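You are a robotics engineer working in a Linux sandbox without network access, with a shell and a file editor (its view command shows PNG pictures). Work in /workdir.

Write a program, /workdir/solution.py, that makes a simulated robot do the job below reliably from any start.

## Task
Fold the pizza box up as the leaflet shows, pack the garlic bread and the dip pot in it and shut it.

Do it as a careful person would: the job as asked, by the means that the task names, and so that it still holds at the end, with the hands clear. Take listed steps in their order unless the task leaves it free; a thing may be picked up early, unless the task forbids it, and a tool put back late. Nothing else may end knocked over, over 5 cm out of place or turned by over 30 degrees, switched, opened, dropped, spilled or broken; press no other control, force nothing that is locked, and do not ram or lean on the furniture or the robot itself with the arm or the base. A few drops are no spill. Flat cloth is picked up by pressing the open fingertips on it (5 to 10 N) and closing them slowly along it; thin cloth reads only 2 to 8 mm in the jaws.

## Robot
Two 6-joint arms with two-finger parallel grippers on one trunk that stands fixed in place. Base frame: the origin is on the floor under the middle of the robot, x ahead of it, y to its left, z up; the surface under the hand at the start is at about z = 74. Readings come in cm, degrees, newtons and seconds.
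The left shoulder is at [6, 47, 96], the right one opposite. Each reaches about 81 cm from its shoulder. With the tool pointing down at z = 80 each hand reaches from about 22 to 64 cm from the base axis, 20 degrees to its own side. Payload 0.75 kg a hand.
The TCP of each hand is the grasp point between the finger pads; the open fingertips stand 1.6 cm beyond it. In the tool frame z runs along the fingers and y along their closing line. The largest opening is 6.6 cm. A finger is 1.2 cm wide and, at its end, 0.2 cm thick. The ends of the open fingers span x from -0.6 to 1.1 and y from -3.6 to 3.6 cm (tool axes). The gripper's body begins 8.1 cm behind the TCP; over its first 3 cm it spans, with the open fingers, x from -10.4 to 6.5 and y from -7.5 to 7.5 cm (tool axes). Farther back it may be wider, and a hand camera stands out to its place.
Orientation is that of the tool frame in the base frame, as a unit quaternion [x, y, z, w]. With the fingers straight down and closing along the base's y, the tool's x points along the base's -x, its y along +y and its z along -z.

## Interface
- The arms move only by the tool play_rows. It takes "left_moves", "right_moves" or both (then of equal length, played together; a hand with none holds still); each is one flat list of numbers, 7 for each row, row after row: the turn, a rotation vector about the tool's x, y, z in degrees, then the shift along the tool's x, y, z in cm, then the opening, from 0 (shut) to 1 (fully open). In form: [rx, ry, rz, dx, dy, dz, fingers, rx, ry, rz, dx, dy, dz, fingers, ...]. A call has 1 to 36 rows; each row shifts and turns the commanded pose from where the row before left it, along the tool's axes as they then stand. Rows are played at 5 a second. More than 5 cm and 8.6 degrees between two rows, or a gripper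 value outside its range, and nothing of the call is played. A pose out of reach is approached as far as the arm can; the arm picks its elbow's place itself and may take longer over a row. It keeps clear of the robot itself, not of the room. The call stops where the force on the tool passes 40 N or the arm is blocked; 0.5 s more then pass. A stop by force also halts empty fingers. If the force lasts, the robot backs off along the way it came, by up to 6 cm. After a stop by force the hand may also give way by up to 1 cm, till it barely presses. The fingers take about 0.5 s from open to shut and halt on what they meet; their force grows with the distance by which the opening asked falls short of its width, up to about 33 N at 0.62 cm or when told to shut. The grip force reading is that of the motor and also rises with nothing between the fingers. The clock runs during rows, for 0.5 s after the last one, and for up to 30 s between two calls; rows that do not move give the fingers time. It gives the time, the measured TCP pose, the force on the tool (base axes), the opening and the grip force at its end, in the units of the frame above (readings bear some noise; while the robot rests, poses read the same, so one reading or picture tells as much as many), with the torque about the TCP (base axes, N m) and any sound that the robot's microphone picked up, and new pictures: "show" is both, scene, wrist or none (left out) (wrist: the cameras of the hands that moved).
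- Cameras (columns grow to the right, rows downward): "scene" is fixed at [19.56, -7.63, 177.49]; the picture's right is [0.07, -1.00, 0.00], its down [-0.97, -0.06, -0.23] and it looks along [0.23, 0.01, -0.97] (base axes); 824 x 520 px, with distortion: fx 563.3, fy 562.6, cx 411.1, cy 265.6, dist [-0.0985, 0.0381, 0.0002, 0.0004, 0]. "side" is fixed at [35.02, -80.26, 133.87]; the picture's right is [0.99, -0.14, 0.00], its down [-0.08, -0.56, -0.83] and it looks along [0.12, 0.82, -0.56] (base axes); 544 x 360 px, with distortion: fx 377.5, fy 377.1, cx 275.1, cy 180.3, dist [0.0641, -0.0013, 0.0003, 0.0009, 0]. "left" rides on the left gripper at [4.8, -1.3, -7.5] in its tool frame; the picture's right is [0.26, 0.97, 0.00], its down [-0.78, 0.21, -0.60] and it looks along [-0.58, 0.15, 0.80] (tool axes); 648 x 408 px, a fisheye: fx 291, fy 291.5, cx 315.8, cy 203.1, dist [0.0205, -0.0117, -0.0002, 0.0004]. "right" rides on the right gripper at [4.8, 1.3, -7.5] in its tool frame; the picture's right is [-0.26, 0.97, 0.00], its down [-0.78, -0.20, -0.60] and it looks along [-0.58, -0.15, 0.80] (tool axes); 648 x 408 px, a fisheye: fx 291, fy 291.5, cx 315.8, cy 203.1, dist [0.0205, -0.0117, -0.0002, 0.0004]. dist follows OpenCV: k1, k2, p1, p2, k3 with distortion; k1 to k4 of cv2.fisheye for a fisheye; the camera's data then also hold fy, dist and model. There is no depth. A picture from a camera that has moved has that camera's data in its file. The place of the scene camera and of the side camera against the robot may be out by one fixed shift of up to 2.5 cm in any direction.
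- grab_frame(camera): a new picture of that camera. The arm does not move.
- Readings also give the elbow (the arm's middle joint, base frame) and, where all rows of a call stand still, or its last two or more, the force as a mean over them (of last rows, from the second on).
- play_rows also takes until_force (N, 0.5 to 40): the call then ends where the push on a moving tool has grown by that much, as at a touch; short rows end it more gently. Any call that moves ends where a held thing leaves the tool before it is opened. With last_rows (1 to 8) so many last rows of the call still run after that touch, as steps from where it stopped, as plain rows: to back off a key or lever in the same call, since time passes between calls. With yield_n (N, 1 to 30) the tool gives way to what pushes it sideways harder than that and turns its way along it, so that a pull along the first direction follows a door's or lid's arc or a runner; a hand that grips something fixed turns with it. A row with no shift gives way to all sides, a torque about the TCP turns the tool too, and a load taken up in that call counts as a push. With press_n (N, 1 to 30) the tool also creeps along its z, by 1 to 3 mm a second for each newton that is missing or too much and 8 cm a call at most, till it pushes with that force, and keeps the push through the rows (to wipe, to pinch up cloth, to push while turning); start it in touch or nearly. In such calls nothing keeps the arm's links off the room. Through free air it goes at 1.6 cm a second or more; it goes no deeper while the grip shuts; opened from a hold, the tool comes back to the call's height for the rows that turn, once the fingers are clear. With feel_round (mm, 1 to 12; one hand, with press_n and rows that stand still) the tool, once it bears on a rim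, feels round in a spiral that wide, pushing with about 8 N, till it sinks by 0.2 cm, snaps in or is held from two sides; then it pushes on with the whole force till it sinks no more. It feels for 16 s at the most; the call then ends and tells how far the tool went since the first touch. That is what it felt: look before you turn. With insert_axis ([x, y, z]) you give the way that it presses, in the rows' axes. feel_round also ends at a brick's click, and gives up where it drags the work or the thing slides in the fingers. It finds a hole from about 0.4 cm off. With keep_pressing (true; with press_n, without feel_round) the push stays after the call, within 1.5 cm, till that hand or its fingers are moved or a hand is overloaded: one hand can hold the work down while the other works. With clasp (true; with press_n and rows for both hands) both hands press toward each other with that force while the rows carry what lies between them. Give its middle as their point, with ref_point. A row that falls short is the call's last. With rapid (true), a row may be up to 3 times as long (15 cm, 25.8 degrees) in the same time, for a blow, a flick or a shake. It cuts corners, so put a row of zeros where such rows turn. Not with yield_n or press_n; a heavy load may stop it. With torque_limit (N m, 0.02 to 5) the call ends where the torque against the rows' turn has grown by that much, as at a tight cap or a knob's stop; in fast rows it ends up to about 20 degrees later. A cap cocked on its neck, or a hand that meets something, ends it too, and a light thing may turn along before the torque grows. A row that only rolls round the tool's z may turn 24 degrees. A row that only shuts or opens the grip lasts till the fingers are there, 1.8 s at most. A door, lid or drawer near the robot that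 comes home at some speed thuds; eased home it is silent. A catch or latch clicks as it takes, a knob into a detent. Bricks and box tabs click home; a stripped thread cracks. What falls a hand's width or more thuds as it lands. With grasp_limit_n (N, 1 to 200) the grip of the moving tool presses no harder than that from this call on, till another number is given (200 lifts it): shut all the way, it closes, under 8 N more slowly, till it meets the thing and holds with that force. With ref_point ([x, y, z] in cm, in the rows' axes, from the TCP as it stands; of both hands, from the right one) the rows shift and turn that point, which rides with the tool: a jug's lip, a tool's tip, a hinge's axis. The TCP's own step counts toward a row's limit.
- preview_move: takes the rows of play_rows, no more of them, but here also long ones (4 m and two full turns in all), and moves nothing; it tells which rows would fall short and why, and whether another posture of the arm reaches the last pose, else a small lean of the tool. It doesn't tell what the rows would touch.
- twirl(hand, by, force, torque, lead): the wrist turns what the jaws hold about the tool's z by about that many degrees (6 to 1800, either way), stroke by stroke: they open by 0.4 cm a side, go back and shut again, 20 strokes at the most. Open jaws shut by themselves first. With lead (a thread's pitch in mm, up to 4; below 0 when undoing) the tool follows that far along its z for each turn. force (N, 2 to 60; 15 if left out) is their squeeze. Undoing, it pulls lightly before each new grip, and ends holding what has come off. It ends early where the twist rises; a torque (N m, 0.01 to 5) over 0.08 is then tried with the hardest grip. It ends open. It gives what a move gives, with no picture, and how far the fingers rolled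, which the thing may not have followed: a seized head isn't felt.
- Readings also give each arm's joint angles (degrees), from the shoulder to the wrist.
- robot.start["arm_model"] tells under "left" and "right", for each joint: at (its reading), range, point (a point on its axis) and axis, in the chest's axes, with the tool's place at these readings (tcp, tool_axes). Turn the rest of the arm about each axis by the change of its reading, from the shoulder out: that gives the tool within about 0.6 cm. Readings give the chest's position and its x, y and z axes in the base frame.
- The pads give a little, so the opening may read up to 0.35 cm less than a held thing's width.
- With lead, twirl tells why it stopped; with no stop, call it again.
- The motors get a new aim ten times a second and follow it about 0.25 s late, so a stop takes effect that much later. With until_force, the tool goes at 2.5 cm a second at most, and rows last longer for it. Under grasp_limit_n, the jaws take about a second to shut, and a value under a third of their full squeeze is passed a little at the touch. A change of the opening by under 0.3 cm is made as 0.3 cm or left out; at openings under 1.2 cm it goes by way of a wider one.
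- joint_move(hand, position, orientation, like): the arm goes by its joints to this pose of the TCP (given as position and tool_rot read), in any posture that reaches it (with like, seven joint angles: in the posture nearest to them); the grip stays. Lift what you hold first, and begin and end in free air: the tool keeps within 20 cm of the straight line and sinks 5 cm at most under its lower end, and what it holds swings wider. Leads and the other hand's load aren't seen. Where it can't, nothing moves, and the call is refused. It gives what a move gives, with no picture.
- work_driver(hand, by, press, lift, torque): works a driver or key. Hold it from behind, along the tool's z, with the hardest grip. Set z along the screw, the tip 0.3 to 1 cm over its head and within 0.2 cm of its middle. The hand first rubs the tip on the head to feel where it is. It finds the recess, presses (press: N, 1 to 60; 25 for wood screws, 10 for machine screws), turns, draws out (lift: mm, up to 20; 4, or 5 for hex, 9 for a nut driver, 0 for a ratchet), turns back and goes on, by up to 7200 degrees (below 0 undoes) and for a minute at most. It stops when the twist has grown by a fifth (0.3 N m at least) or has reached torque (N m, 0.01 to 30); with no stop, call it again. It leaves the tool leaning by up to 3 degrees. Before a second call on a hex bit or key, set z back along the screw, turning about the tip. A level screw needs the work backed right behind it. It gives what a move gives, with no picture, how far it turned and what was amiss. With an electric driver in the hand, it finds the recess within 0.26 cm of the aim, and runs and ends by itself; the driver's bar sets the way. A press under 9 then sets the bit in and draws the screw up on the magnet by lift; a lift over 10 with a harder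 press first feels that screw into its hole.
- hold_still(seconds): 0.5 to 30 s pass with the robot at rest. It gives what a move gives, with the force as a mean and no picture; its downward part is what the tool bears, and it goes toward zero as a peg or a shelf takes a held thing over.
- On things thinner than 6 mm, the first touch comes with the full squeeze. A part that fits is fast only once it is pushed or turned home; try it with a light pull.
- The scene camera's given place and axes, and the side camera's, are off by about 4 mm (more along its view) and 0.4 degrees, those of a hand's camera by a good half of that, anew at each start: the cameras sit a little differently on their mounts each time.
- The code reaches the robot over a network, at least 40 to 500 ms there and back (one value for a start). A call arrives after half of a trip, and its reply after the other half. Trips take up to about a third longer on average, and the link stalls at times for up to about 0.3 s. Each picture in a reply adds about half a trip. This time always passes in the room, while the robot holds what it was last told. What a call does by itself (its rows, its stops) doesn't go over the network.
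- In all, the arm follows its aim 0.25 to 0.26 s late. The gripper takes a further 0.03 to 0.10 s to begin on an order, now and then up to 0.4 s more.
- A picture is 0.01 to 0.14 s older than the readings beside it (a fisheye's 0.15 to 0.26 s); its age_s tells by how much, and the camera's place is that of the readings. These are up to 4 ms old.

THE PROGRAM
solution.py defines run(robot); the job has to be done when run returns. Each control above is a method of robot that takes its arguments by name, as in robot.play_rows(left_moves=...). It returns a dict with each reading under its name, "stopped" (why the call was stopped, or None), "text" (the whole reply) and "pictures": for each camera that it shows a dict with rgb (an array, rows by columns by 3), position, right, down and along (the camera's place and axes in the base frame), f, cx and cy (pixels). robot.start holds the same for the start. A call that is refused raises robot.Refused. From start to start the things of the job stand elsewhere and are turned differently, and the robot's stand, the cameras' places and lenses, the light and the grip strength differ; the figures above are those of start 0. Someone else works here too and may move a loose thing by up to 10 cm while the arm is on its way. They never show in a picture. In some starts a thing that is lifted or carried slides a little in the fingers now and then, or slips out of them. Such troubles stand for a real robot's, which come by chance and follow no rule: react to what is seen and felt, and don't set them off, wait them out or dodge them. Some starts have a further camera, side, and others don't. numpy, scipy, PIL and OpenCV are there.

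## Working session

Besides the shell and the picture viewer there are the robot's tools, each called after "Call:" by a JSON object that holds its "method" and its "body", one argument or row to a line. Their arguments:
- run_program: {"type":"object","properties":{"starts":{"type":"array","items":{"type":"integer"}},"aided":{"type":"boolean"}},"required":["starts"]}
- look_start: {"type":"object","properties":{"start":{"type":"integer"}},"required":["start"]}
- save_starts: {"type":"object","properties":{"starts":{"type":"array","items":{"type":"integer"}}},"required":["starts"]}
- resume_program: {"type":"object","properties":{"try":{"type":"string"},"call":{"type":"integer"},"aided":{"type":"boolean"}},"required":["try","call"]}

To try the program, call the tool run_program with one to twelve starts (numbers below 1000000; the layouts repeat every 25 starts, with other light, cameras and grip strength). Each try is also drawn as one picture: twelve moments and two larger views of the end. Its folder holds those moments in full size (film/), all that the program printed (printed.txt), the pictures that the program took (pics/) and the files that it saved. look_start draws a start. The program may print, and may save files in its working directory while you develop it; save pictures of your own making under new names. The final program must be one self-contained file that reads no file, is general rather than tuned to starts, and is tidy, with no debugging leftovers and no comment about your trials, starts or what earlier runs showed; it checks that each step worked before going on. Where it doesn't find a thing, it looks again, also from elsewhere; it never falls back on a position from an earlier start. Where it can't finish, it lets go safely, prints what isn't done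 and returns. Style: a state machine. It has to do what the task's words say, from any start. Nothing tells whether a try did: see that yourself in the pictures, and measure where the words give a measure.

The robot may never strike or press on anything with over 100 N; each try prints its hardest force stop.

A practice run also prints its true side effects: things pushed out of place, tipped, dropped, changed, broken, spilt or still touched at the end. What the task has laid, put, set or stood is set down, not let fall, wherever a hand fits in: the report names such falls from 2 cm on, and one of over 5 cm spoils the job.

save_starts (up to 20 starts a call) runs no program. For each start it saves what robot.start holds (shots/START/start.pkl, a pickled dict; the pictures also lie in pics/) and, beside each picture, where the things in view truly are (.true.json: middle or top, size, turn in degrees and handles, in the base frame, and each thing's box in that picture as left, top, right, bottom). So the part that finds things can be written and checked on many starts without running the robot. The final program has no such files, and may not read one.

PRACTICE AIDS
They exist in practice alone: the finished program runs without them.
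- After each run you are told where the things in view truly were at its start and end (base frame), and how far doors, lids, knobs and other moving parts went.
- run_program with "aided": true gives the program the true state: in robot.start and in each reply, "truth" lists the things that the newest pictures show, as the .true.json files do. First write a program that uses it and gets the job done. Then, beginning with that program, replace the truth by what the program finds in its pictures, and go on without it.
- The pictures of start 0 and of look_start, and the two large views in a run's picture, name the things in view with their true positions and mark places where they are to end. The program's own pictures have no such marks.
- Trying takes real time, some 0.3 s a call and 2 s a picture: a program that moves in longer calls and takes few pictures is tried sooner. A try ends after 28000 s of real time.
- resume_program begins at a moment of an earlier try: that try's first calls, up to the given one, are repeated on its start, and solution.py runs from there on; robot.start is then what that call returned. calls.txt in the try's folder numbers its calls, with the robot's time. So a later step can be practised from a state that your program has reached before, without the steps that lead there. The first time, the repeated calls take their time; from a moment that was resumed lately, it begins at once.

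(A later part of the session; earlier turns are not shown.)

```bash
cd /workdir && cat src/a_geom.py src/b_arm.py
```

```text
"""Folds the pizza box, packs the garlic bread and the dip pot in it and shuts it.

Lengths are in cm, angles in degrees, forces in N.
"""
import re

import cv2
import numpy as np
from scipy.ndimage import map_coordinates
from scipy.optimize import least_squares
from scipy.spatial.transform import Rotation

X, Y, Z = np.eye(3)
HANDS = ("left", "right")
TABLE = 74.0
OPENING = 6.6
TIP = np.array([0.36, 0.0, 1.69])    # middle of the fingers' ends, in tool axes
TIP_HALF_WIDTH = 0.52


class Failed(Exception):
    """A step could not be done."""


# ---------------------------------------------------------------- geometry

def unit(v):
    v = np.asarray(v, float)
    return v / np.linalg.norm(v)


def cross(a, b):
    return np.array([a[1] * b[2] - a[2] * b[1], a[2] * b[0] - a[0] * b[2], a[0] * b[1] - a[1] * b[0]])


def turn(vector):
    """Rotation matrix of a rotation vector."""
    return cv2.Rodrigues(np.radians(np.asarray(vector, float)))[0]


def turn_vector(matrix):
    return np.degrees(Rotation.from_matrix(matrix).as_rotvec())


def sin(angle):
    return np.sin(np.radians(angle))


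def cos(angle):
    return np.cos(np.radians(angle))


def tool_axes(z, x):
    """Tool orientation with the fingers along z and the hand camera towards x."""
    z = unit(z)
    x = unit(x - np.dot(x, z) * z)
    return np.stack([x, cross(z, x), z], 1)


DOWN = tool_axes(-Z, -X)


# ---------------------------------------------------------------- arms

JOINTS = [0, 1, 3, 4, 5, 6]                                   # the entries of a joint reading that move
STIFFNESS = np.radians([165.0, 180.0, 380.0, 42.0, 110.0, 20.0])   # N m per degree
FRICTION = np.array([0.15, 0.43, 0.40, 0.20, 0.30, 0.24])     # lag of an unloaded joint
FRICTION_PER_LOAD = np.array([0.0, 0.09, 0.0, 0.0, 0.0, 0.0])
SAG_PER_LOAD = np.array([0.0, -0.18, -0.11, -1.0, -0.4, 0.0])


class Kinematics:
    def __init__(self, model, chest):
        self.zero = np.array(model["at"])[JOINTS]
        self.points = np.array(model["point"])[JOINTS] + chest
        self.axes = np.array([unit(model["axis"][j]) for j in JOINTS])
        self.limits = np.array(model["range"])[JOINTS]
        self.tcp = np.array(model["tcp"]) + chest
        self.tool = Rotation.from_matrix(np.array(model["tool_axes"]).T).as_matrix()

    def chain(self, q):
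        """TCP, tool axes, and a point and the axis of each joint."""
        R, t, points, axes = np.eye(3), np.zeros(3), [], []
        for axis, point, change in zip(self.axes, self.points, q - self.zero):
            points.append(R @ point + t)
            axes.append(R @ axis)
            S = turn(axis * change)
            t, R = t + R @ (point - S @ point), R @ S
        return R @ self.tcp + t, R @ self.tool, np.array(points), np.array(axes)

    def pose(self, q):
        return self.chain(q)[:2]

    def solve(self, p, R, q):
        """Joint angles near q for a TCP pose, or None."""
        for _ in range(40):
            at, S, points, axes = self.chain(q)
            error = np.r_[p - at, 20 * np.radians(turn_vector(R @ S.T))]
            if np.linalg.norm(error) < 0.003:
                inside = np.all((q > self.limits[:, 0] + 1) & (q < self.limits[:, 1] - 1))
                return q if inside else None
            J = np.c_[np.cross(axes, at - points), 20 * axes].T
            step = np.degrees(np.linalg.solve(J.T @ J + 0.05 * np.eye(6), J.T @ error))
            q = q + step * min(1.0, 15 / np.abs(step).max())
        return None

    def torques(self, q, force):
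        """Joint torques of the arm's own weight, and those that give a force at the fingertips."""
        p, R, points, axes = self.chain(q)
        masses = (((points[1] + points[2]) / 2, 7.8, 2), ((points[2] + points[4]) / 2, 6.9, 3), (p - 11 * R[:, 2], 8.8, 6))
        weight = np.zeros(6)
        for place, newtons, carried in masses:
            weight[:carried] -= newtons * np.cross(axes, place - points)[:carried, 2] / 100
        return weight, np.cross(axes, p + R @ TIP - points) @ force / 100


class Pose:
    """A goal of a hand: where the middle of the fingertips is, the tool axes, the opening and the push."""

    def __init__(self, tip, R, width, force=(0, 0, 0)):
        self.tip, self.R, self.width, self.force = np.asarray(tip, float), R, width, np.asarray(force, float)

    def but(self, by=(0, 0, 0), **changes):
        fields = dict(tip=self.tip + by, R=self.R, width=self.width, force=self.force)
        return Pose(**{**fields, **changes})

    def towards(self, other, t):
        R = self.R @ turn(t * turn_vector(self.R.T @ other.R))
        return Pose(self.tip + t * (other.tip - self.tip), R, self.width + t * (other.width - self.width),
                    self.force + t * (other.force - self.force))


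class Arm:
    """One arm: takes true fingertip poses and makes up for joint offsets, sag and friction."""

    def __init__(self, name, start):
        self.name = name
        self.side = 1 if name == "left" else -1
        self.kin = Kinematics(start["arm_model"][name], np.array(start["chest position"]))
        self.offset = np.zeros(6)        # true joint angles less their readings
        self.trim = np.zeros((2, 6))     # learnt extra lag, running backwards and forwards
        self.way = np.ones(6)
        self.read(start)
        self.rest()

    def read(self, reply):
        self.q = np.array(reply[self.name + "_joint angles"])[JOINTS]
        self.width = reply[self.name + "_gripper_width"]
        self.reading = (np.array(reply[self.name + "_position"]),
                        Rotation.from_quat(reply[self.name + "_tool_rot"]).as_matrix())

    def rest(self):
        """Take the present place as goal and command."""
        self.command, self.aim, self.sent, self.goal = self.reading, self.q, self.q, self.now()

    def now(self):
        p, R = self.kin.pose(self.q + self.offset)
        return Pose(p + R @ TIP, R, self.width)

    def joints_for(self, pose, near):
        q = self.kin.solve(pose.tip - pose.R @ TIP, pose.R, near + self.offset)
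        return None if q is None else q - self.offset

    def lag(self, q, way, force):
        """How far the command must lead the joints."""
        weight, push = self.kin.torques(q, force)
        friction = (FRICTION + FRICTION_PER_LOAD * np.abs(weight)) * way + (self.trim[1] - self.trim[0]) * way / 2
        return friction + SAG_PER_LOAD * weight + self.trim.mean(0) + push / STIFFNESS

    def strained(self, q, force):
        """Joint angles with the little that a push moves them on."""
        return q + 0.25 * self.kin.torques(q, force)[1] / STIFFNESS

    def path(self, waypoints, step, swing):
        poses, last = [], self.goal
        for goal in waypoints:
            size = max(np.linalg.norm(goal.tip - last.tip) / step, np.linalg.norm(turn_vector(last.R.T @ goal.R)) / swing)
            n = max(1, int(np.ceil(size - 1e-6)))
            poses += [last.towards(goal, (i + 1) / n) for i in range(n)]
            last = goal
        return poses

    def plan(self, poses):
        """For each pose: itself, its joint angles, the joints' directions and the angles to ask for."""
        rows, q, way, turned_at = [], self.aim, self.way, self.strained(self.aim, self.goal.force)
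        for pose in poses:
            q = self.joints_for(pose, q)
            if q is None:
                raise Failed(f"the {self.name} hand does not reach {np.round(pose.tip, 1)}")
            at = self.strained(q, pose.force)
            way = np.where((at - turned_at) * way < -0.08, -way, way)
            turned_at = np.where((at - turned_at) * way > 0, at, turned_at)
            rows.append((pose, q, way, q + self.lag(q, way, pose.force)))
        return rows

    def learn(self, before):
        """After a move through free air: note how far each joint that moved has lagged."""
        moved = (self.q - before) * self.way > 0.25
        surprise = np.clip(self.sent - self.q - self.lag(self.aim, self.way, np.zeros(3)), -0.8, 0.8)
        gain = np.array([0.5, 0.8, 0.7, 0.4, 0.4, 0.4])
        for row, sign in enumerate((-1, 1)):
            self.trim[row] += moved * gain * surprise * np.where(self.way == sign, 1.0, 0.3)


class Rig:
    """Both arms and the cameras."""

    def __init__(self, robot):
        self.robot = robot
        self.arms = {name: Arm(name, robot.start) for name in HANDS}
        self.cameras = list(robot.start["pictures"])
        self.heard = ""

    def take(self, reply):
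        for arm in self.arms.values():
            arm.read(reply)
        self.heard += reply["text"]
        return reply

    def jump(self, arm, pose):
        """Go by the joints; this also tells the exact commanded pose."""
        p = pose.tip - pose.R @ TIP
        self.take(self.robot.joint_move(hand=arm.name, position=p.tolist(),
                                        orientation=Rotation.from_matrix(pose.R).as_quat().tolist()))
        arm.rest()
        arm.command, arm.goal.width = (p, pose.R), arm.width

    def move(self, paths, step=3.5, swing=7.5, free=False, **options):
        """Play the waypoints of one or both arms together. False if the robot stopped on the way."""
        plans = {arm: arm.plan(arm.path(way, step, swing)) for arm, way in paths.items()}
        return self.play(plans, free, options)

    def play(self, plans, free, options):
        count = max(len(plan) for plan in plans.values())
        rows, commands = [], {arm: arm.command for arm in plans}
        for i in range(count):
            steps = {arm: plan[min(i, len(plan) - 1)] for arm, plan in plans.items()}
            ends = {arm: arm.kin.pose(step[3]) for arm, step in steps.items()}
            shifts = {arm: ends[arm][0] - commands[arm][0] for arm in plans}
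            turns = {arm: turn_vector(commands[arm][1].T @ ends[arm][1]) for arm in plans}
            parts = 1 + int(max(max(np.linalg.norm(shifts[a]) / 4.9, np.linalg.norm(turns[a]) / 8.5) for a in plans))
            for _ in range(parts):
                row = {}
                for arm, step in steps.items():
                    p, R = commands[arm]
                    opening = min(1.0, max(0.0, step[0].width / OPENING))
                    commands[arm] = (p + shifts[arm] / parts, R @ turn(turns[arm] / parts))
                    row[arm] = ([*(turns[arm] / parts), *(R.T @ shifts[arm] / parts), opening], step, commands[arm])
                rows.append(row)
        before = {arm: arm.q for arm in plans}
        for first in range(0, len(rows), 36):
            chunk = rows[first:first + 36]
            moves = {arm.name + "_moves": [float(v) for row in chunk for v in row[arm][0]] for arm in plans}
            reply = self.take(self.robot.play_rows(**moves, **options))
            stop = reply["stopped"] and re.search(r"row (\d+)", reply["stopped"])
            last = chunk[min(int(stop.group(1)), len(chunk)) - 1] if stop else chunk[-1]
            for arm in plans:
                (arm.goal, arm.aim, arm.way, arm.sent), arm.command = last[arm][1:]
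            if reply["stopped"] or "out of reach" in reply["text"]:
                self.stopped(reply["stopped"] or "out of reach")
                return False
        if free:
            for arm in plans:
                arm.learn(before[arm])
        return True

    def stopped(self, why):
        print("stopped:", why)
        if "reach" in why:
            raise Failed(why)
        for arm in self.arms.values():
            width = arm.goal.width
            arm.rest()
            arm.goal.width = width

    def settle(self, *arms, within=0.12):
        """In free air: correct what is left of the error."""
        for _ in range(3):
            plans = {}
            for arm in arms:
                if np.linalg.norm(arm.now().tip - arm.goal.tip) > within:
                    error = arm.aim - arm.q
                    way = np.where(np.abs(error) > 0.11, np.sign(error), arm.way)
                    sent = np.where(way == arm.way, arm.sent + error * (error * way > 0.06), arm.aim + arm.lag(arm.aim, way, np.zeros(3)))
                    plans[arm] = [(arm.goal, arm.aim, way, sent)]
            if not plans:
                break
            self.play(plans, True, {})

    def press(self, arm, force):
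        """Push from where the tool touches. Friction is only partly made up for: it counts toward the force stop."""
        way = 0.6 * np.sign(arm.kin.torques(arm.q, force)[1])
        goal = arm.now().but(force=force, width=arm.goal.width)
        rows = [(goal, arm.q, np.sign(way), arm.q + arm.lag(arm.q, way * k, force * k)) for k in (0.6, 1.0)]
        return self.play({arm: rows}, False, {})

    def picture(self, camera):
        picture = self.robot.grab_frame(camera=camera)["pictures"][camera]
        return View(camera, picture, self.arms.get(camera))
```

```bash
cd /workdir && cat src/c_see.py; cat dev/tools.py; cat mk.sh
```

```text
# ---------------------------------------------------------------- cameras

class Camera:
    def __init__(self, data, position, axes):
        self.data, self.position, self.axes = data, position, axes

    def moved(self, shift, rotation):
        return Camera(self.data, self.position + shift, turn(rotation) @ self.axes)

    def project(self, points):
        """Pixels of points; those behind the camera land far outside the picture."""
        local = (points - self.position) @ self.axes
        x, y, z = local[..., 0], local[..., 1], local[..., 2]
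        k = self.data["dist"]
        if self.data["model"] == "fisheye":
            r = np.hypot(x, y) + 1e-9
            t = np.minimum(np.arctan2(r, z), 1.6)
            s = t * t
            scale = t * (1 + s * (k[0] + s * (k[1] + s * (k[2] + s * k[3])))) / r
            a, b = x * scale, y * scale
        else:
            x, y = np.clip(x / np.maximum(z, 1e-3), -1.4, 1.4), np.clip(y / np.maximum(z, 1e-3), -1.4, 1.4)
            s = x * x + y * y
            scale = 1 + s * (k[0] + s * (k[1] + s * k[4]))
            a = x * scale + 2 * k[2] * x * y + k[3] * (s + 2 * x * x)
            b = y * scale + k[2] * (s + 2 * y * y) + 2 * k[3] * x * y
        return np.stack([self.data["f"] * a + self.data["cx"], self.data["fy"] * b + self.data["cy"]], -1)

    def normals(self, points, tangents, outwards):
        """Pixels of points on edges, and the edges' outward normals in the picture."""
        at = self.project(points)
        t = self.project(points + 0.05 * tangents) - at
        n = np.c_[t[:, 1], -t[:, 0]] / (np.linalg.norm(t, axis=1)[:, None] + 1e-9)
        return at, n * np.where(((self.project(points + 0.05 * outwards) - at) * n).sum(1) < 0, -1, 1)[:, None]


def sample(image, pixels, outside=0.0):
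    return map_coordinates(image, [pixels[..., 1], pixels[..., 0]], order=1, cval=outside)


def peaks(response, offsets):
    """Place and height of the highest point of each row, and whether it lies inside the row."""
    i, j = np.arange(len(response)), response.argmax(1)
    k = np.clip(j, 1, response.shape[1] - 2)
    a, b, c = response[i, k - 1], response[i, k], response[i, k + 1]
    fine = np.clip(0.5 * (a - c) / (a - 2 * b + c - 1e-9), -0.5, 0.5)
    return offsets[k] + fine * (offsets[1] - offsets[0]), b, j == k


class View:
    """A picture with the pose that the robot gives for it."""

    def __init__(self, name, picture, arm):
        self.name, self.arm, self.rgb = name, arm, picture["rgb"]
        data = {key: picture[key] for key in ("f", "fy", "cx", "cy", "dist", "model")}
        axes = np.stack([picture["right"], picture["down"], picture["along"]], 1)
        self.given = Camera(data, np.array(picture["position"], float), Rotation.from_matrix(axes).as_matrix())
        if arm:
            self.q, self.width = arm.q, arm.width
            p, R = arm.kin.pose(arm.q)
            self.mount = Camera(data, (self.given.position - p) @ R, R.T @ self.given.axes)
        self.smooth = cv2.GaussianBlur(self.rgb.astype(np.float32), (0, 0), 0.8)
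        self.balance(np.ones(3))

    def balance(self, grey):
        """Brightness and brownness of each pixel, given the colour of something grey."""
        self.colour = self.smooth * (grey.mean() / grey).astype(np.float32)
        self.light = self.colour.sum(2)
        self.brown = (self.colour[..., 0] - self.colour[..., 2]) / (self.light + 20)

    def camera(self, error):
        """The true camera; error is its shift and turn, followed for a hand camera by the joint offsets."""
        if not self.arm:
            return self.given.moved(error[:3], error[3:6])
        p, R = self.arm.kin.pose(self.q + error[6:])
        mount = self.mount.moved(error[:3], error[3:6])
        return Camera(mount.data, p + R @ mount.position, R @ mount.axes)

    def table_colour(self, camera, centre):
        """Median colour of the bare table round a place."""
        x, y = np.meshgrid(np.arange(-10, 22, 1.0), np.arange(-45, 45, 1.0))
        pixels = camera.project(np.stack([centre[0] + x, centre[1] + y, np.full(x.shape, TABLE)], -1).reshape(-1, 3))
        colours = np.stack([sample(self.smooth[..., c], pixels) for c in range(3)], 1)
        light = colours.sum(1)
        if np.count_nonzero(light > 30) < 100:
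            return None
        colours = colours[light > 0.55 * np.percentile(light[light > 30], 80)]
        warmth = (colours[:, 0] - colours[:, 2]) / colours.sum(1)
        return np.median(colours[warmth < np.percentile(warmth, 10) + 0.04], 0)


# ---------------------------------------------------------------- the flat blank and calibration

CARD = 0.3
HALF_OUTLINE = [(0, -19.97), (3.3, -19.97), (3.4, -20.27), (6.9, -20.27), (7.0, -19.97), (8.65, -19.97), (8.8, -15.3),
                (9.4, -15.35), (13.0, -15.35), (13.85, -13.5), (14.04, -9.3), (14.04, 9.3), (13.85, 13.1), (13.0, 14.95),
                (9.4, 14.95), (9.0, 15.2), (10.9, 16.3), (12.84, 19.7), (12.84, 30.65), (8.8, 32.25), (8.75, 32.87),
                (8.14, 32.87), (7.24, 37.02), (0, 37.02)]
OUTLINE = np.array(HALF_OUTLINE + [(-u, v) for u, v in HALF_OUTLINE[::-1]], float)


def edge_points(polygon, spacing):
    """Points along the longer edges of an anticlockwise polygon, with their outward normals."""
    points, normals = [], []
    for a, b in zip(polygon, np.roll(polygon, -1, 0)):
        length = np.linalg.norm(b - a)
        if length > 1.5:
            d = (b - a) / length
            for s in np.arange(0.4, length - 0.39, spacing):
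                points.append([*(a + s * d), 0])
                normals.append([d[1], -d[0], 0])
    return np.array(points), np.array(normals)


OUTLINE_POINTS, OUTLINE_NORMALS = edge_points(OUTLINE, 0.6)


def on_table(place, points):
    """Points of the blank in the base frame; place is its x, y and turn."""
    return points @ turn(Z * place[2]).T + [place[0], place[1], TABLE]


def table_map(view, camera, layer, cell, height=TABLE + CARD):
    """A layer of a picture laid on the table top. Rows run along x from 0, columns along y from -80."""
    x, y = np.meshgrid(np.arange(0, 90, cell), np.arange(-80, 80, cell), indexing="ij")
    pixels = camera.project(np.stack([x, y, np.full(x.shape, height)], -1)).astype(np.float32)
    return cv2.remap(layer, pixels[..., 0], pixels[..., 1], cv2.INTER_LINEAR)


def match_blank(view, camera, turns, near=None):
    """Where the blank's shape fits the brown of a picture best: its place and the fit."""
    cell, half = 0.5, 84
    lit = view.light > 0.4 * np.percentile(view.light, 75)
    evidence = table_map(view, camera, (np.clip((view.brown - 0.1) / 0.06, -1, 1) * lit).astype(np.float32), cell)
    evidence = np.pad(evidence, half)
    if near is not None:
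        i, j = int(near[0] / cell), int((near[1] + 80) / cell)
        corner = np.maximum([i - 10, j - 10], 0)
        evidence = evidence[corner[0]:i + 11 + 2 * half, corner[1]:j + 11 + 2 * half]
    else:
        corner = np.zeros(2)
    best = (-np.inf, None)
    for angle in turns:
        shape = np.zeros((2 * half + 1, 2 * half + 1), np.uint8)
        corners = OUTLINE @ turn(Z * angle)[:2, :2].T / cell + half
        cv2.fillPoly(shape, [np.round(corners[:, ::-1] * 16).astype(np.int32)], 1, shift=4)
        pattern = 2.0 * shape.astype(np.float32) - cv2.dilate(shape, np.ones((11, 11), np.uint8))
        _, score, _, (j, i) = cv2.minMaxLoc(cv2.matchTemplate(evidence, pattern, cv2.TM_CCORR))
        if score / np.abs(pattern).sum() > best[0]:
            best = (score / np.abs(pattern).sum(), np.array([(i + corner[0]) * cell, (j + corner[1]) * cell - 80, angle]))
    return best[1], best[0]


def outline_edges(view, camera, place, reach):
    """Points of the blank's outline, with the pixels and normals of the edges found near them."""
    points, outwards = on_table(place, OUTLINE_POINTS), OUTLINE_NORMALS @ turn(Z * place[2]).T
    lift = np.outer(((camera.position - points) * outwards).sum(1) < 0, Z) * CARD
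    at, n = camera.normals(points + lift, np.cross(Z, outwards), outwards)
    offsets = np.arange(-reach - 4, reach + 4.01, 0.5)
    line = at[:, None] + offsets[None, :, None] * n[:, None]
    brown, light = sample(view.brown, line), sample(view.light, line)
    response = brown[:, 5:-11] - brown[:, 11:-5]
    response[(light[:, 16:] < 0.55 * light[:, :-16]) | (brown[:, :-16] < 0.09)] = 0
    offset, height, inside = peaks(response, offsets[8:-8])
    good = inside & (height > 0.05)
    return (OUTLINE_POINTS + lift)[good], (at + offset[:, None] * n)[good], n[good]


def edge_misfit(camera, points, pixels, normals):
    return ((camera.project(points) - pixels) * normals).sum(1)


def finger_outline(width):
    """Points, tangents and outward directions of the edges near the fingertips, in tool axes."""
    rows = []
    for s in (1, -1):
        for t in np.linspace(0.3, 2.0, 6):
            rows.append(([0.1 + 0.3 * t, s * width / 2, TIP[2]], X, Z))
            rows.append(([-0.16 - 0.2 * t, s * width / 2, 1.6 - t], [-0.2, 0, -1], -X))
            rows.append(([0.88 + 0.21 * t, s * (width / 2 + 0.15 + 0.41 * t), 1.6 - t], [0.21, s * 0.41, -1], X))
    return [np.array(column, float) for column in zip(*rows)]


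def finger_edges(view, error, reach):
    points, tangents, outwards = finger_outline(view.width)
    at, n = view.mount.moved(error[:3], error[3:6]).normals(points, tangents, outwards)
    offsets = np.arange(-reach - 1, reach + 1.01, 0.25)
    light = sample(view.light, at[:, None] + offsets[None, :, None] * n[:, None])
    offset, height, good = peaks(light[:, 8:] - light[:, :-8], offsets[4:-4])
    good &= height > 25
    return points[good], (at + offset[:, None] * n)[good], n[good]


def align_view(view, camera, place):
    """The outline's edges in one view, found by shifting and turning that view's camera alone."""
    seen, _ = match_blank(view, camera, place[2] + np.arange(-9, 9.1, 1.5), near=place)
    x = np.zeros(6)
    for reach in (16, 10, 6, 3):
        points, pixels, normals = outline_edges(view, camera.moved(x[:3], x[3:]), seen, reach)
        world = on_table(seen, points)
        x = least_squares(lambda x: np.r_[edge_misfit(camera.moved(x[:3], x[3:]), world, pixels, normals), x[:3], x[3:] / 3],
                          x, loss="cauchy", f_scale=max(0.7, reach / 6), max_nfev=15).x
    return points, pixels, normals


SPREAD = {"hand": np.r_[[0.25] * 3, [0.25] * 3, 0.6, 0.4, 0.4, 1.5, 0.8, 3.0], "fixed": np.r_[[1.5] * 3, [0.4] * 3]}


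def calibrate(views, place):
    """Find the blank's place and each camera's errors together, from views of the flat blank.

    Returns the place, the errors by camera and the share of the edges that fit."""
    spread = {v.name: SPREAD["hand" if v.arm else "fixed"] for v in views}
    ends = np.cumsum([3] + [len(s) for s in spread.values()])
    slots = {name: slice(a, b) for name, a, b in zip(spread, ends, ends[1:])}
    x = np.r_[place, np.zeros(ends[-1] - 3)]
    for reach in (None, 6, 3, 3):
        if reach:
            edges = [outline_edges(v, v.camera(x[slots[v.name]]), x[:3], reach) for v in views]
        else:
            edges = [align_view(v, v.camera(x[slots[v.name]]), place) for v in views]
        fingers = [(v, finger_edges(v, x[slots[v.name]], reach or 14)) for v in views if v.arm and v.width > 6]

        def misfit(x):
            parts = [edge_misfit(v.camera(x[slots[v.name]]), on_table(x[:3], e[0]), *e[1:]) for v, e in zip(views, edges)]
            parts += [edge_misfit(v.mount.moved(*x[slots[v.name]][:6].reshape(2, 3)), *e) for v, e in fingers]
            return np.concatenate(parts)

        def cost(x):
            e, scale = misfit(x), 1.0 if reach else 3.0
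            soft = np.sign(e) * scale * np.sqrt(np.log1p((e / scale) ** 2))
            return np.r_[soft / 3, x[3:] / np.concatenate(list(spread.values()))]

        x = least_squares(cost, x, max_nfev=12).x
    return x[:3], {name: x[slot] for name, slot in slots.items()}, np.mean(np.abs(misfit(x)) < 1.2)


# ---- dev tools
import pickle, glob, time
np.set_printoptions(precision=2, suppress=True, linewidth=200)
class Spy:
    def __init__(s,r): s.r=r; s.n=0; s.truth={t['name']:t for t in r.start.get('truth') or []}; s.Refused=r.Refused; s.start=r.start; s.pics=[]; s.time=0; s.tag=''
    def __getattr__(s,a):
        f=getattr(s.r,a)
        def call(**k):
            s.n+=1; r=f(**k); s.last=r if 'time' in r else s.__dict__.get('last'); s.time=r.get('time',s.time)
            s.truth.update({t['name']:t for t in r.get('truth') or []})
            for c,p in (r.get('pictures') or {}).items(): s.pics.append(dict(n=s.n,tag=s.tag,cam=c,pic=p,truth=dict(s.truth),r={k:v for k,v in (s.last or s.start).items() if k not in('pictures','truth','text','arm_model')}))
            for l in r['text'].split('\n'):
                if any(w in l for w in('sound','heard','click','thud')): print('   SOUND',s.n,l[:120])
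                elif a!='preview_move' and not re.match(r'(time|left_|right_|left joints|right joints|taken|chest|picture|truth|$)',l) and l[:25] not in s.__dict__.setdefault('seen',set()): s.seen.add(l[:25]); print('   TEXT',s.n,l[:260])
            return r
        return call
SHORT={'left side':'Ls','right side':'Rs','left front ear':'Lfe','right front ear':'Rfe','left back ear':'Lbe','right back ear':'Rbe','front wall':'fw','wall top':'wt','inner wall':'iw','back wall':'bw','lid':'lid','left lid wing':'Lw','right lid wing':'Rw','lid flap':'fl'}
def angles(spy):
    T=spy.truth
    if 'pizza box' not in T: return ''
    b=T['pizza box']
    return ' '.join(f"{v}={T['pizza box '+k]['now']:.0f}" for k,v in SHORT.items() if 'pizza box '+k in T and abs(T['pizza box '+k]['now'])>0.6)+f" box={b['centre']} {b['yaw']:.0f} t{b['tilt']}"
def _make(n): return object.__new__(globals()[n])
class Pk(pickle.Pickler):
    def persistent_id(s,o): return 'make' if o is _make else 'spy' if isinstance(o,Spy) else None
    def reducer_override(s,o):
        n=type(o).__name__
        if not isinstance(o,type) and globals().get(n) is type(o) and type(o).__module__==Spy.__module__: return _make,(n,),o.__dict__
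        return NotImplemented
def ckpt(job,name):
    spy=job.rig.robot
    with open(f'ck_{name}.pkl','wb') as f: Pk(f).dump((spy.n,spy.truth,job))
    print('CKPT',name,spy.n)
def load(robot,run,name):
    spy=Spy(robot); u=pickle.Unpickler(open(glob.glob(f'/workdir/runs/{run}*/ck_{name}.pkl')[0],'rb'))
    class U(pickle.Unpickler):
        def persistent_load(s,i): return _make if i=='make' else spy
    spy.n,spy.truth,job=U(open(glob.glob(f'/workdir/runs/{run}*/ck_{name}.pkl')[0],'rb')).load(); return job
def dump(spy): pickle.dump(spy.pics,open('log.pkl','wb'))

class J: pass
def finger(at,R,width,toward,force=(0,0,0),floor=True):
    """Pose whose finger on the side 'toward' has the lowest inner corner of its end at 'at'."""
    s=np.sign(R[:,1]@toward); x=-np.sign(R[2,0])*TIP_HALF_WIDTH*min(1,abs(R[2,0])/0.1)
    tip=at-R@[x,s*width/2,0]
    return Pose(tip+Z*max(0,-s*R[2,1]*0.2),R,width,force)

LOG=[]; _play=Rig.play
def _logged(s,plans,free,options):
    r=_play(s,plans,free,options); l=s.robot.last
    for a in plans: LOG.append(dict(n=s.robot.n,name=a.name,q=a.q,aim=a.aim,sent=a.sent,F=np.array(l[a.name+'_contact_force']),T=np.array(l[a.name+'_torque']),ask=a.goal.force,way=a.way,trim=a.trim.copy(),free=free,read=a.reading,cmd=a.command))
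    return r
Rig.play=_logged
def dumplog(): pickle.dump(LOG,open('arm.pkl','wb'))
#!/bin/bash
cd /workdir; cat src/[a-c]_*.py dev/tools.py dev/e4.py "$@" > solution.py; python3 -m py_compile solution.py
```

```bash
cd /workdir && cat dev/g0.py dev/g1.py dev/x8.py dev/x9.py dev/e4.py
```

```text
class Frame:
    def __init__(s,o,U,V): s.o,s.U,s.V=np.asarray(o,float),U,V; s.B=np.stack([U,V,Z],1)
    def at(s,u,v,w=0): return s.o+s.B@[u,v,w]
    def local(s,p): return (p-s.o)@s.B
def tan(a): return np.tan(np.radians(a))
def tframe(job):
    T=job.rig.robot.truth; b=T['pizza box']; c=np.array(b['centre'][:2]); yaw=b['yaw']
    V=turn(Z*yaw)[:,1]
    if 'pizza box lid' in T:
        d=unit(np.r_[np.array(T['pizza box lid']['centre'][:2])-c,0])
        if d@V>0.9999 and abs(T['pizza box back wall']['now'])<20: V=d
    U=cross(V,Z); U=U*np.sign(U[0])
    return Frame(np.r_[c+job.place[:2]-job.t0[:2],TABLE],U,V)
def info(arm):
    p,R,pts,ax=arm.kin.chain(arm.q); return f"d{np.linalg.norm(p-20*R[:,2]-pts[1]):.0f} p{arm.q[4]:.0f}"
class Dev:
    def __init__(s,job):
        s.job=job; s.rig=job.rig; s.spy=job.rig.robot; s.look()
        s.B=s.rig.arms['left' if s.f.V[1]>0 else 'right']; s.A=s.rig.arms['right' if s.f.V[1]>0 else 'left']; s.m=s.B.side
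    def look(s): s.f=tframe(s.job)
    def F(s,a): return 'F%.0f'%np.linalg.norm(s.spy.last[a.name+'_contact_force'])
    def err(s,a): return (a.now().tip-a.goal.tip)@s.f.B
    def st(s,tag,a): print(tag,s.err(a),s.F(a),info(a),angles(s.spy))
    def ang(s,k): return s.spy.truth['pizza box '+{v:k for k,v in SHORT.items()}[k]]['now']
    def LR(s,sd): return 'R' if sd*s.m>0 else 'L'
    def own(s,arm): return s.f.V if arm is s.B else -s.f.V
    def go(s,arm,*poses,**k):
        if not s.rig.move({arm:list(poses)},**k): raise Failed('stopped')
    def travel(s,arm,pose,height=8):
        g=arm.goal; top=TABLE+height
        s.go(arm,g.but(Z*max(0,top-g.tip[2]),force=0*Z),pose.but(Z*max(0,top-pose.tip[2])),pose,free=True)
    def park(s,arm,height=12): s.travel(arm,Pose([34,arm.side*30,TABLE+height+2],DOWN,arm.goal.width),height)
    def hold(s,arm,u,v,lean=35,force=18,height=8,way=None):
        own=s.own(arm) if way is None else way; R=tool_axes(-Z-tan(lean)*own,own)
        p=Pose(s.f.at(u,v,CARD+TIP_HALF_WIDTH*sin(lean)),R,OPENING)
        s.travel(arm,p.but(0.8*Z),height); s.go(arm,p,p.but(force=-force*Z),step=.4)
    def pred(s,a):
        p,R,pts,ax=a.kin.chain(a.q); w,_=a.kin.torques(a.q,0*Z); J=np.c_[np.cross(ax,p-pts)/100,ax]
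        return -np.linalg.solve(J,STIFFNESS*(a.sent-a.q-SAG_PER_LOAD*w-a.trim.mean(0)))[:3].round(0),np.round(s.spy.last[a.name+'_contact_force'])
    def slide(s,centre,yaw,vA=-4,vB=22,force=5,height=6):
        f=s.f; V=turn(Z*yaw*s.m)@Y*s.m; centre=np.r_[np.array(centre)*[1,s.m],TABLE]
        a=np.degrees(np.arctan2(cross(f.V,V)[2],f.V@V)); down={}; path={}; up={}
        for arm,v in ((s.A,vA),(s.B,vB)):
            def at(t,F):
                p=f.o+t*(centre-f.o)+turn(Z*a*t)@(v*f.V)+CARD*Z; r=(p-[6,47*arm.side,0])*[1,1,0]
                return Pose(p,tool_axes(-Z+tan(np.clip(np.linalg.norm(r)-46,0,22)*1.5)*unit(r),-X-.5*unit(r)),0.3,F)
            p=at(0,0*Z); g=arm.goal; down[arm]=[g.but(Z*max(0,TABLE+height-g.tip[2]),force=0*Z),p.but(Z*height),p.but(.8*Z)]
            n=int(max(np.linalg.norm(centre-f.o)+abs(a)*.4,2)/1.5)+1
            path[arm]=[p,p.but(force=-force*Z)]+[at(t,-force*Z+.7*force*unit(at(1,Z).tip-at(0,Z).tip)) for t in np.linspace(0,1,n+1)]+[at(1,0*Z),at(1,0*Z).but(1.5*Z)]
        s.rig.move(down,free=True); s.rig.move(path,step=2); s.look()
    def peg(s,arm,lean): return tool_axes(-Z-tan(lean)*s.own(arm),-s.f.U)
class Dev1(Dev):
    def stand(s,arm,u,v,lean,way,x=None,force=11,height=8):
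        R=tool_axes(-Z-tan(lean)*unit(way),-s.f.U if x is None else x)
        p=Pose(s.f.at(u,v,CARD+.1),R,0.3)
        s.travel(arm,p.but(0.8*Z),height); s.go(arm,p,p.but(force=-3*Z),step=.4); s.rig.press(arm,-force*Z); print('stand',s.F(arm),info(arm))
    def rise(s,*arms,h=3):
        s.rig.move({a:[a.goal.but(h*Z,force=0*Z)] for a in arms})
    def lift(s,arm,H,hinge,N,L,push=12,press=4,lean=25,height=8,pull=8,upto=40,counter=.4):
        R=turn(cross(Z,N)*-1)@s.peg(arm,lean); P=lambda r,w,F=0*Z:Pose(hinge+(r+.52)*N+(w+.09)*Z,R,0.3,F)
        s.travel(arm,P(L+.7,.6),height); h=H.goal
        s.go(arm,P(L+.7,0),P(L+.7,0,-2*Z),P(L+.3,0,-Z),P(L,0,-Z),P(L,0,-Z-4*N),P(L,0,-press*Z-6*N),step=.4)
        way=[P(L,0,-press*Z-push*N)]*2
        for a in (0,4,8,12,17,22,28,34,upto):
            rad=cos(a)*N+sin(a)*Z; way.append(P(L*cos(a),L*sin(a),-push*rad*min(1,1.4-a/45)+pull*min(1,a/10)*(cos(a)*Z-sin(a)*N)*min(1,1.4-a/45)))
        s.go(arm,*way)
        out=f"{s.err(arm)} {s.F(arm)} {s.F(H)} {angles(s.spy)[:16]}"
        s.go(arm,P(L+1.5,L*sin(upto)+.3),step=1.5); return out
    def fold(s,arm,hinge,N,L,lean=27,tilt=0,upto=140,height=5):
        R=turn(cross(Z,N)*tilt)@s.peg(arm,lean); r=L-1.2; al=tan(11-tilt)
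        def arc(a):
            t=cos(a)*Z-sin(a)*N
            if a<=90:
                w=max(.25,L*sin(a)-1.2)
                return Pose(hinge+(L*cos(a)+.15*sin(a)+.52+al*(L*sin(a)-w))*N+w*Z,R,.3,4*t*min(1,a/35)-2*N*cos(a))
            return Pose(hinge+r*(cos(a)*N+sin(a)*Z)+.25*Z-.15*t+.52*N,R,.3,4.5*t)
        s.travel(arm,Pose(hinge+(L+1.5)*N+.3*Z,R,.3),height); s.rig.settle(arm,within=.2)
        s.go(arm,*[arc(a) for a in np.arange(15,91,7.5)],step=1); s.st('at90',arm)
        s.go(arm,*[arc(a) for a in np.linspace(98,upto,6)],step=1); s.st('flat',arm)
        s.go(arm,*[arc(a).but(force=0*Z) for a in np.linspace(upto-10,95,4)],arc(90).but(2.5*N+.5*Z,force=0*Z),step=1.2); s.st('free',arm)
    def side(s,sd,**k):
        P_,H_=(s.B,s.A) if sd<0 else (s.A,s.B); s.look(); N=sd*s.f.U; sv=-sd; vh=1.5 if sd<0 else 3.5; hd=58 if sd<0 else 40
        s.stand(H_,sd*1,vh,27,s.own(H_)*cos(hd)-N*sin(hd),force=18); key=s.LR(sd)+'s'
        for it in range(4):
            s.look(); o=s.lift(P_,H_,s.f.at(sd*9.17,vh+sv),sd*s.f.U,4.87,height=8 if it==0 else 2,**k); print('lift',o,'->',angles(s.spy))
            if s.ang(key)>5: break
        else: raise Failed('no lift')
        s.look(); s.fold(P_,s.f.at(sd*9.17,7*sv),sd*s.f.U,4.87,tilt=0 if sd<0 else 15)
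        s.rise(P_,H_,h=7); s.park(P_); s.park(H_)
    def away(s,arm,p,most=25):
        r=(p-[6,47*arm.side,0])*[1,1,0]; return unit(r)*tan(np.clip((np.linalg.norm(r)-47)*2.5,0,most))
    def ear(s,arm,sd,e,upto=160,r=4.2,w=2.3,g=82):
        s.look(); f=s.f; N=sd*f.U; E=e*f.V; up=sin(g)*Z+cos(g)*N; out=sin(g)*N-cos(g)*Z
        def arc(a,width=.9,F=1.5):
            d=cos(a)*E-sin(a)*out; t=-sin(a)*E-cos(a)*out; p=f.at(sd*9.17,e*9.32,.15)+w*up+r*d
            return Pose(p+.3*t*min(1,a/20),tool_axes(-up+d*(d@s.away(arm,p)),sd*d),width,F*t)
        s.travel(arm,arc(0,4,0).but(.5*N),7.5)
        s.go(arm,arc(0,2,0),arc(0,.9,0),arc(0,.9,0),*[arc(a) for a in np.linspace(0,30,4)],step=1.3); s.st('ear30',arm)
        s.go(arm,*[arc(a) for a in np.linspace(45,upto,9)],step=1.3); s.st('ear',arm)
        s.go(arm,arc(upto-3,1.3,0),*[arc(a,w_,F=0) for a,w_ in zip(np.linspace(upto-15,85,5),(1.4,1.6,1.8,2,2))],arc(85,2,0).but(5*Z),step=2)
    def chain(s,arm,hinge,N,L,upto=42,push=7,pull=4,height=8):
        own=s.own(arm); R=tool_axes(-Z-tan(9)*N,s.f.U*-1); P=lambda r,w,F=0*Z:finger(hinge+r*N+w*Z,R,OPENING,N,F)
        s.travel(arm,P(L+.8,.6),height)
        s.go(arm,P(L+.8,0),P(L+.8,0,-2*Z),P(L+.4,0,-Z),P(L,0,-Z),P(L,0,-Z-4*N),P(L,0,-3*Z-push*N),step=.4)
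        way=[]
        for a in np.r_[0,3,6,10:upto+1:4]:
            rad=cos(a)*N+sin(a)*Z; way.append(P(L*cos(a),L*sin(a),(-push*rad+pull*min(1,a/10)*(cos(a)*Z-sin(a)*N))*min(1,1.4-a/45)))
        s.go(arm,*way); s.st('chain',arm); s.go(arm,P(L+1.5,L*sin(upto)+.3),step=1.5)
    def drag(s,arm,x,y=None):
        s.look(); by=np.array([x-s.f.o[0],0 if y is None else y-s.f.o[1],0]); g=arm.goal; F=g.force
        s.go(arm,g.but(by,force=-9*Z+3*unit(by)),step=1.2); s.rig.press(arm,F); s.look(); s.st('dragged',arm)
def run(robot):
    job=load(robot,'041','sides'); d=Dev1(job); A,B=d.A,d.B; spy=d.spy
    try:
        d.slide([37,-5],5,force=10,height=8); d.park(A); d.look(); f=d.f
        d.stand(B,2,3,22,f.V+.3*f.U,force=16); d.ear(A,1,-1); d.ear(A,-1,-1); d.park(A); d.drag(B,37,1)
        d.rise(B,h=6); d.park(B); d.look(); d.stand(A,2,-3,22,-f.V+.3*f.U,force=16)
        d.ear(B,1,1); d.ear(B,-1,1); d.park(B); d.drag(A,38,-1); d.park(A); d.st('ears',A); ckpt(job,'ears')
        d.look(); d.stand(B,0,3,25,d.f.V+.5*d.f.U,force=14); d.look()
        for i in range(3):
            d.chain(A,d.f.at(0,-9.65),-d.f.V,10.32,height=8 if i==0 else 2); d.st('rel',A); d.look()
            if d.ang('fw')>5: break
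        ckpt(job,'chain'); spy.grab_frame(camera='scene'); spy.grab_frame(camera='right'); spy.grab_frame(camera='left')
    except Failed as e: print('FAILED',e)
    dumplog(); dump(spy)
def run(robot):
    job=load(robot,'047','chain'); d=Dev1(job); A,B=d.A,d.B; spy=d.spy
    SHORT.pop('left back ear'); SHORT.pop('right back ear')
    try:
        d.look(); f=d.f; V=f.V; h=f.at(0,-9.65,.15); L=10.32
        def lead(p,lean,width=.3,F=0*Z):
            R=tool_axes(-Z+tan(lean)*V,-f.U); yv=R[:,1]*np.sign(R[:,1]@V)
            return Pose(p-yv*(width/2+.2),R,width,F)
        d.travel(A,lead(h-(L+1.5)*V+.2*Z,28),3)
        def arc(a):
            t=cos(a)*Z+sin(a)*V; w=max(.15,L*sin(a)-1.4)
            return lead(h-(L*cos(a)+.15*sin(a))*V+w*Z+.1*(L*sin(a)-w)*V,28,F=3*t*min(1,a/20)+3*V*cos(a))
        d.go(A,*[arc(a) for a in np.arange(6,43,4)],step=1); d.st('42',A)
        d.go(A,*[arc(a) for a in np.arange(48,67,6)],step=1); d.st('66',A)
        d.go(A,*[arc(a) for a in np.arange(72,91,6)],step=1); d.st('90',A); ckpt(job,'up'); spy.grab_frame(camera='scene')
        top=f.at(0,-9.65,5.05)
        for b in range(15,91,15):
            dd=cos(b)*Z+sin(b)*V; t=cos(b)*V-sin(b)*Z
            d.go(A,lead(top+4*dd-.15*t,28,F=4*t),step=1); d.st(f'b{b}',A)
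        spy.grab_frame(camera='scene'); spy.grab_frame(camera='right')
    except Failed as e: print('FAILED',e)
    dumplog(); dump(spy)
def cal(robot):
    spy=Spy(robot); rig=Rig(spy); job=J(); job.rig=rig; t0=time.process_time()
    for a in rig.arms.values(): rig.jump(a,Pose([28,a.side*52,104],DOWN,6.6))
    views=[rig.picture(c) for c in rig.cameras if c not in HANDS]
    def bal(v,centre):
        g=v.table_colour(v.given,centre)
        if g is not None: v.balance(g)
    for v in views: bal(v,[42,0])
    place,score=match_blank(views[0],views[0].given,np.r_[-60:61:3,120:241:3]); print('coarse',place,score,angles(spy))
    mid=on_table(place,np.array([0,8.,0]))
    for k in range(5):
      for a in rig.arms.values():
        s=a.side
        dx,dy,h,z,x=[(-4,20,26,(0,-.1,-1),(-1,-.2,0)),(-6,16,16,(0,-.6,-1),(-1,.5,0)),(-8,17,20,(.1,-.7,-1),(-.2,1,0)),(2,22,14,(.2,-.3,-1),(.6,1,0)),(-10,24,22,(.4,-.2,-1),(-1,1,0))][k]
        m=np.array([1,s,1]); job.__dict__.setdefault('w',{})[a]=[Pose([40+dx,mid[1]+s*dy,TABLE+h],tool_axes(m*z,-m*x*[1,1,1]*-1),6.6)]
      rig.move(job.w,free=True)
      for a in rig.arms.values():
        v=rig.picture(a.name); bal(v,place); views.append(v)
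    t1=time.process_time(); place,err,share=calibrate(views,place); print(place,share,time.process_time()-t1)
    for k,e in err.items(): print(k,e)
    for a in rig.arms.values(): a.offset=err[a.name][6:]; a.goal=a.now()
    job.place,job.err=place,err; del job.w
    job.t0=spy.truth['pizza box']['centre']; ckpt(job,'cal'); return job
```

```bash
cd /workdir && cat common.py off.py; ls runs | tail -20; ls runs/048_start1 runs/048_start1/film
```

```text
import pickle,json,glob,numpy as np,cv2
def truth(i):
    T={}
    for f in glob.glob(f'/workdir/shots/{i}/pics/*.true.json'):
        for t in json.load(open(f))['things']: T[t['name']]=t
    return T
def start(i): return pickle.load(open(f'/workdir/shots/{i}/start.pkl','rb'))
def project(c,P):
    P=np.asarray(P,float).reshape(-1,3)-np.array(c['position'])
    X=P@np.array(c['right']);Y=P@np.array(c['down']);Z=P@np.array(c['along'])
    d=np.array(c['dist'])
    if c['model']=='fisheye':
        r=np.hypot(X,Y);th=np.arctan2(r,Z);t2=th*th
        td=th*(1+d[0]*t2+d[1]*t2**2+d[2]*t2**3+d[3]*t2**4)
        x=X/np.maximum(r,1e-9)*td;y=Y/np.maximum(r,1e-9)*td
    else:
        a=X/Z;b=Y/Z;r2=a*a+b*b;k=1+d[0]*r2+d[1]*r2**2+d[4]*r2**3
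        x=a*k+2*d[2]*a*b+d[3]*(r2+2*a*a);y=b*k+d[2]*(r2+2*b*b)+2*d[3]*a*b
    return np.stack([c['f']*x+c['cx'],c['fy']*y+c['cy']],-1)
def ortho(c,o,yaw,ur,vr,res,z=74.3):
    u=np.arange(ur[0],ur[1],res);v=np.arange(vr[0],vr[1],res)
    U,V=np.meshgrid(u,v);cs,sn=np.cos(np.radians(yaw)),np.sin(np.radians(yaw))
    P=np.stack([o[0]+cs*U-sn*V,o[1]+sn*U+cs*V,np.full(U.shape,z)],-1)
    px=project(c,P).reshape(U.shape+(2,)).astype(np.float32)
    return cv2.remap(c['rgb'],px[...,0],px[...,1],cv2.INTER_CUBIC)
from scipy.spatial.transform import Rotation as Rot
np.set_printoptions(precision=2, suppress=True, linewidth=200)
def plane(c,o,a,b,ar,br,res):
    U,V=np.meshgrid(np.arange(ar[0],ar[1],res),np.arange(br[0],br[1],res))
    P=np.asarray(o)+U[...,None]*a+V[...,None]*b
    px=project(c,P).reshape(U.shape+(2,)).astype(np.float32)
    return cv2.remap(c['rgb'],px[...,0],px[...,1],cv2.INTER_CUBIC)
def gam(x,g=0.6): return (255*(x/255.)**g).astype(np.uint8)
def pose(r,h): return np.array(r[h+'_position']),Rot.from_quat(r[h+'_tool_rot']).as_matrix()
def last(): return sorted(glob.glob('/workdir/runs/*'))[-1]
def log(d=None): return pickle.load(open((d or last())+'/log.pkl','rb'))
def sheet(ims,cols,path='m1.png',scale=1.0):
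    h=max(i.shape[0] for i in ims);w=max(i.shape[1] for i in ims)
    ims=[np.pad(i,((0,h-i.shape[0]),(0,w-i.shape[1]),(0,0))) for i in ims]
    while len(ims)%cols: ims.append(np.zeros_like(ims[0]))
    m=np.vstack([np.hstack(ims[r:r+cols]) for r in range(0,len(ims),cols)])
    cv2.imwrite('/workdir/'+path,cv2.resize(m,None,fx=scale,fy=scale,interpolation=cv2.INTER_AREA if scale<1 else cv2.INTER_CUBIC)[...,::-1])
def label(im,t):
    im=im.copy();cv2.putText(im,str(t),(4,16),0,0.55,(255,255,0),2);return im
# offline: IK, wrist pitch, gripper clearances
import pickle,sys
exec(open('/workdir/src/a_geom.py').read()); exec(open('/workdir/src/b_arm.py').read())
_t=open('/workdir/dev/tools.py').read(); exec(_t[_t.index('def finger('):])
_t=open('/workdir/dev/f0.py').read(); exec(_t[:_t.index('def tframe')])
CARD=0.3
np.set_printoptions(precision=1,suppress=True,linewidth=200)
S0=pickle.load(open('/workdir/shots/0/start.pkl','rb')); ARMS={n:Arm(n,S0) for n in HANDS}
def boxes(w):
    b=[(-2,2,-7.7,7.7,-10,-7.3),(-3,3,-3.5,3.5,-19,-10),(2,6.5,-3,3,-10,-6.8),(-12,-2,-2.5,2.5,-14.5,-8.7)]
    for s in(1,-1):
        for z0,z1,x0,x1,t in((.7,1.69,-.35,1.1,.6),(-1,.7,-.8,1.45,1.3),(-3,-1,-1.7,1.9,2.1),(-7.3,-3,-3.3,2.6,3.1)):
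            y=sorted([s*w/2,s*(w/2+t)]); b.append((x0,x1,*y,z0,z1))
    return np.array(b,float).reshape(-1,3,2)
def cloud(pose):
    P=[]
    for b in boxes(pose.width):
        g=np.stack(np.meshgrid(*[np.linspace(a,c,max(2,int((c-a)/1.2)+2)) for a,c in b]),-1).reshape(-1,3); P.append(g)
    return (np.concatenate(P)-TIP)@pose.R.T+pose.tip
def dist(P,pose):
    l=(P-pose.tip)@pose.R+TIP; b=boxes(pose.width)
    return np.linalg.norm(np.maximum(np.maximum(b[None,:,:,0]-l[:,None],l[:,None]-b[None,:,:,1]),0),axis=2).min()
def ik(name,pose,q0=None):
    a=ARMS[name]; q=a.q if q0 is None else q0
    if q0 is None:
        n=a.now()
        for t in np.linspace(.1,1,10):
            q=a.joints_for(n.towards(pose,t),q)
            if q is None: return None
        return q
    return a.joints_for(pose,q)
def rep(name,pose,other=None,q0=None):
    q=ik(name,pose,q0)
    if q is None: return 'NO IK'
    p,R,pts,ax=ARMS[name].kin.chain(q); c=cloud(pose); low=c[c[:,2]<84.5]
    s=f"d{np.linalg.norm(p-20*R[:,2]-pts[1]):.0f} fr{q[3]:.0f} p{q[4]:.0f} r{q[5]:.0f} xmin{low[:,0].min() if len(low) else 99:.1f}"
    body=c[((c-pose.tip)@pose.R)[:,2]<-8.4]; s+=f" zb{body[:,2].min()-74:.1f}"
    if other is not None: s+=f" gap{dist(c,other):.1f}"
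    return s
def frame(x,y,yaw): B=turn(Z*yaw); return Frame([x,y,TABLE],B[:,0],B[:,1])
def holdpose(f,u,v,lean,own): return Pose(f.at(u,v,CARD+.3),tool_axes(-Z-tan(lean)*own,own),6.6)
def ikq(name,pose):
    """analytic-ish seed: unflipped wrist, roll wrapped"""
    a=ARMS[name]; k=a.kin; lim=k.limits; k.limits=np.array([[-999,999]]*6)
    q=a.q.copy(); p=pose.tip-pose.R@TIP
    R0=tool_axes(pose.R[:,2],-X); q=k.solve(p+(pose.R-R0)@TIP,R0,q)
    if q is not None:
        t=turn_vector(R0.T@pose.R)[2]; s=np.sign(k.chain(q)[3][5]@R0[:,2]); q=q.copy(); q[5]=(q[5]+s*t+180)%360-180; q=k.solve(p,pose.R,q)
    k.limits=lim
    return q if q is not None and np.all((q>lim[:,0]+3)&(q<lim[:,1]-3)) else None
def kin(name,pose):
    q=ikq(name,pose)
    if q is None: return 99,0,0
    p,R,pts,ax=ARMS[name].kin.chain(q); return np.linalg.norm(p-20*R[:,2]-pts[1]),q[4],q[5]
def walls(f,c,sides):
    """clearance of cloud from standing sides"""
    l=(c-f.o)@f.B; g=l[((l[:,2]>2)|1==1),2]
    d=9
    for sd in sides: d=min(d,np.linalg.norm(np.maximum(np.abs(l-[sd*9.17,0,2.5])-[.4,15.3,2.6],0),axis=1).min())
    return d
def xmin(c): low=c[c[:,2]<84.5]; return low[:,0].min() if len(low) else 99
029_start1
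030_start1
031_start1
032_start1
033_start1
034_start1
035_start1
036_start1
037_start1
038_start1
039_start1
040_start1
041_start1
042_start1
043_start1
044_start1
045_start1
046_start1
047_start1
048_start1
runs/048_start1:
arm.pkl
calls.txt
ck_up.pkl
film
film.png
log.pkl
pics
printed.txt
solution.py

runs/048_start1/film:
00_104s.png
01_116s.png
02_124s.png
03_140s.png
04_150s.png
05_168s.png
06_180s.png
07_202s.png
08_215s.png
09_240s.png
10_240s.png
11_246s.png
```

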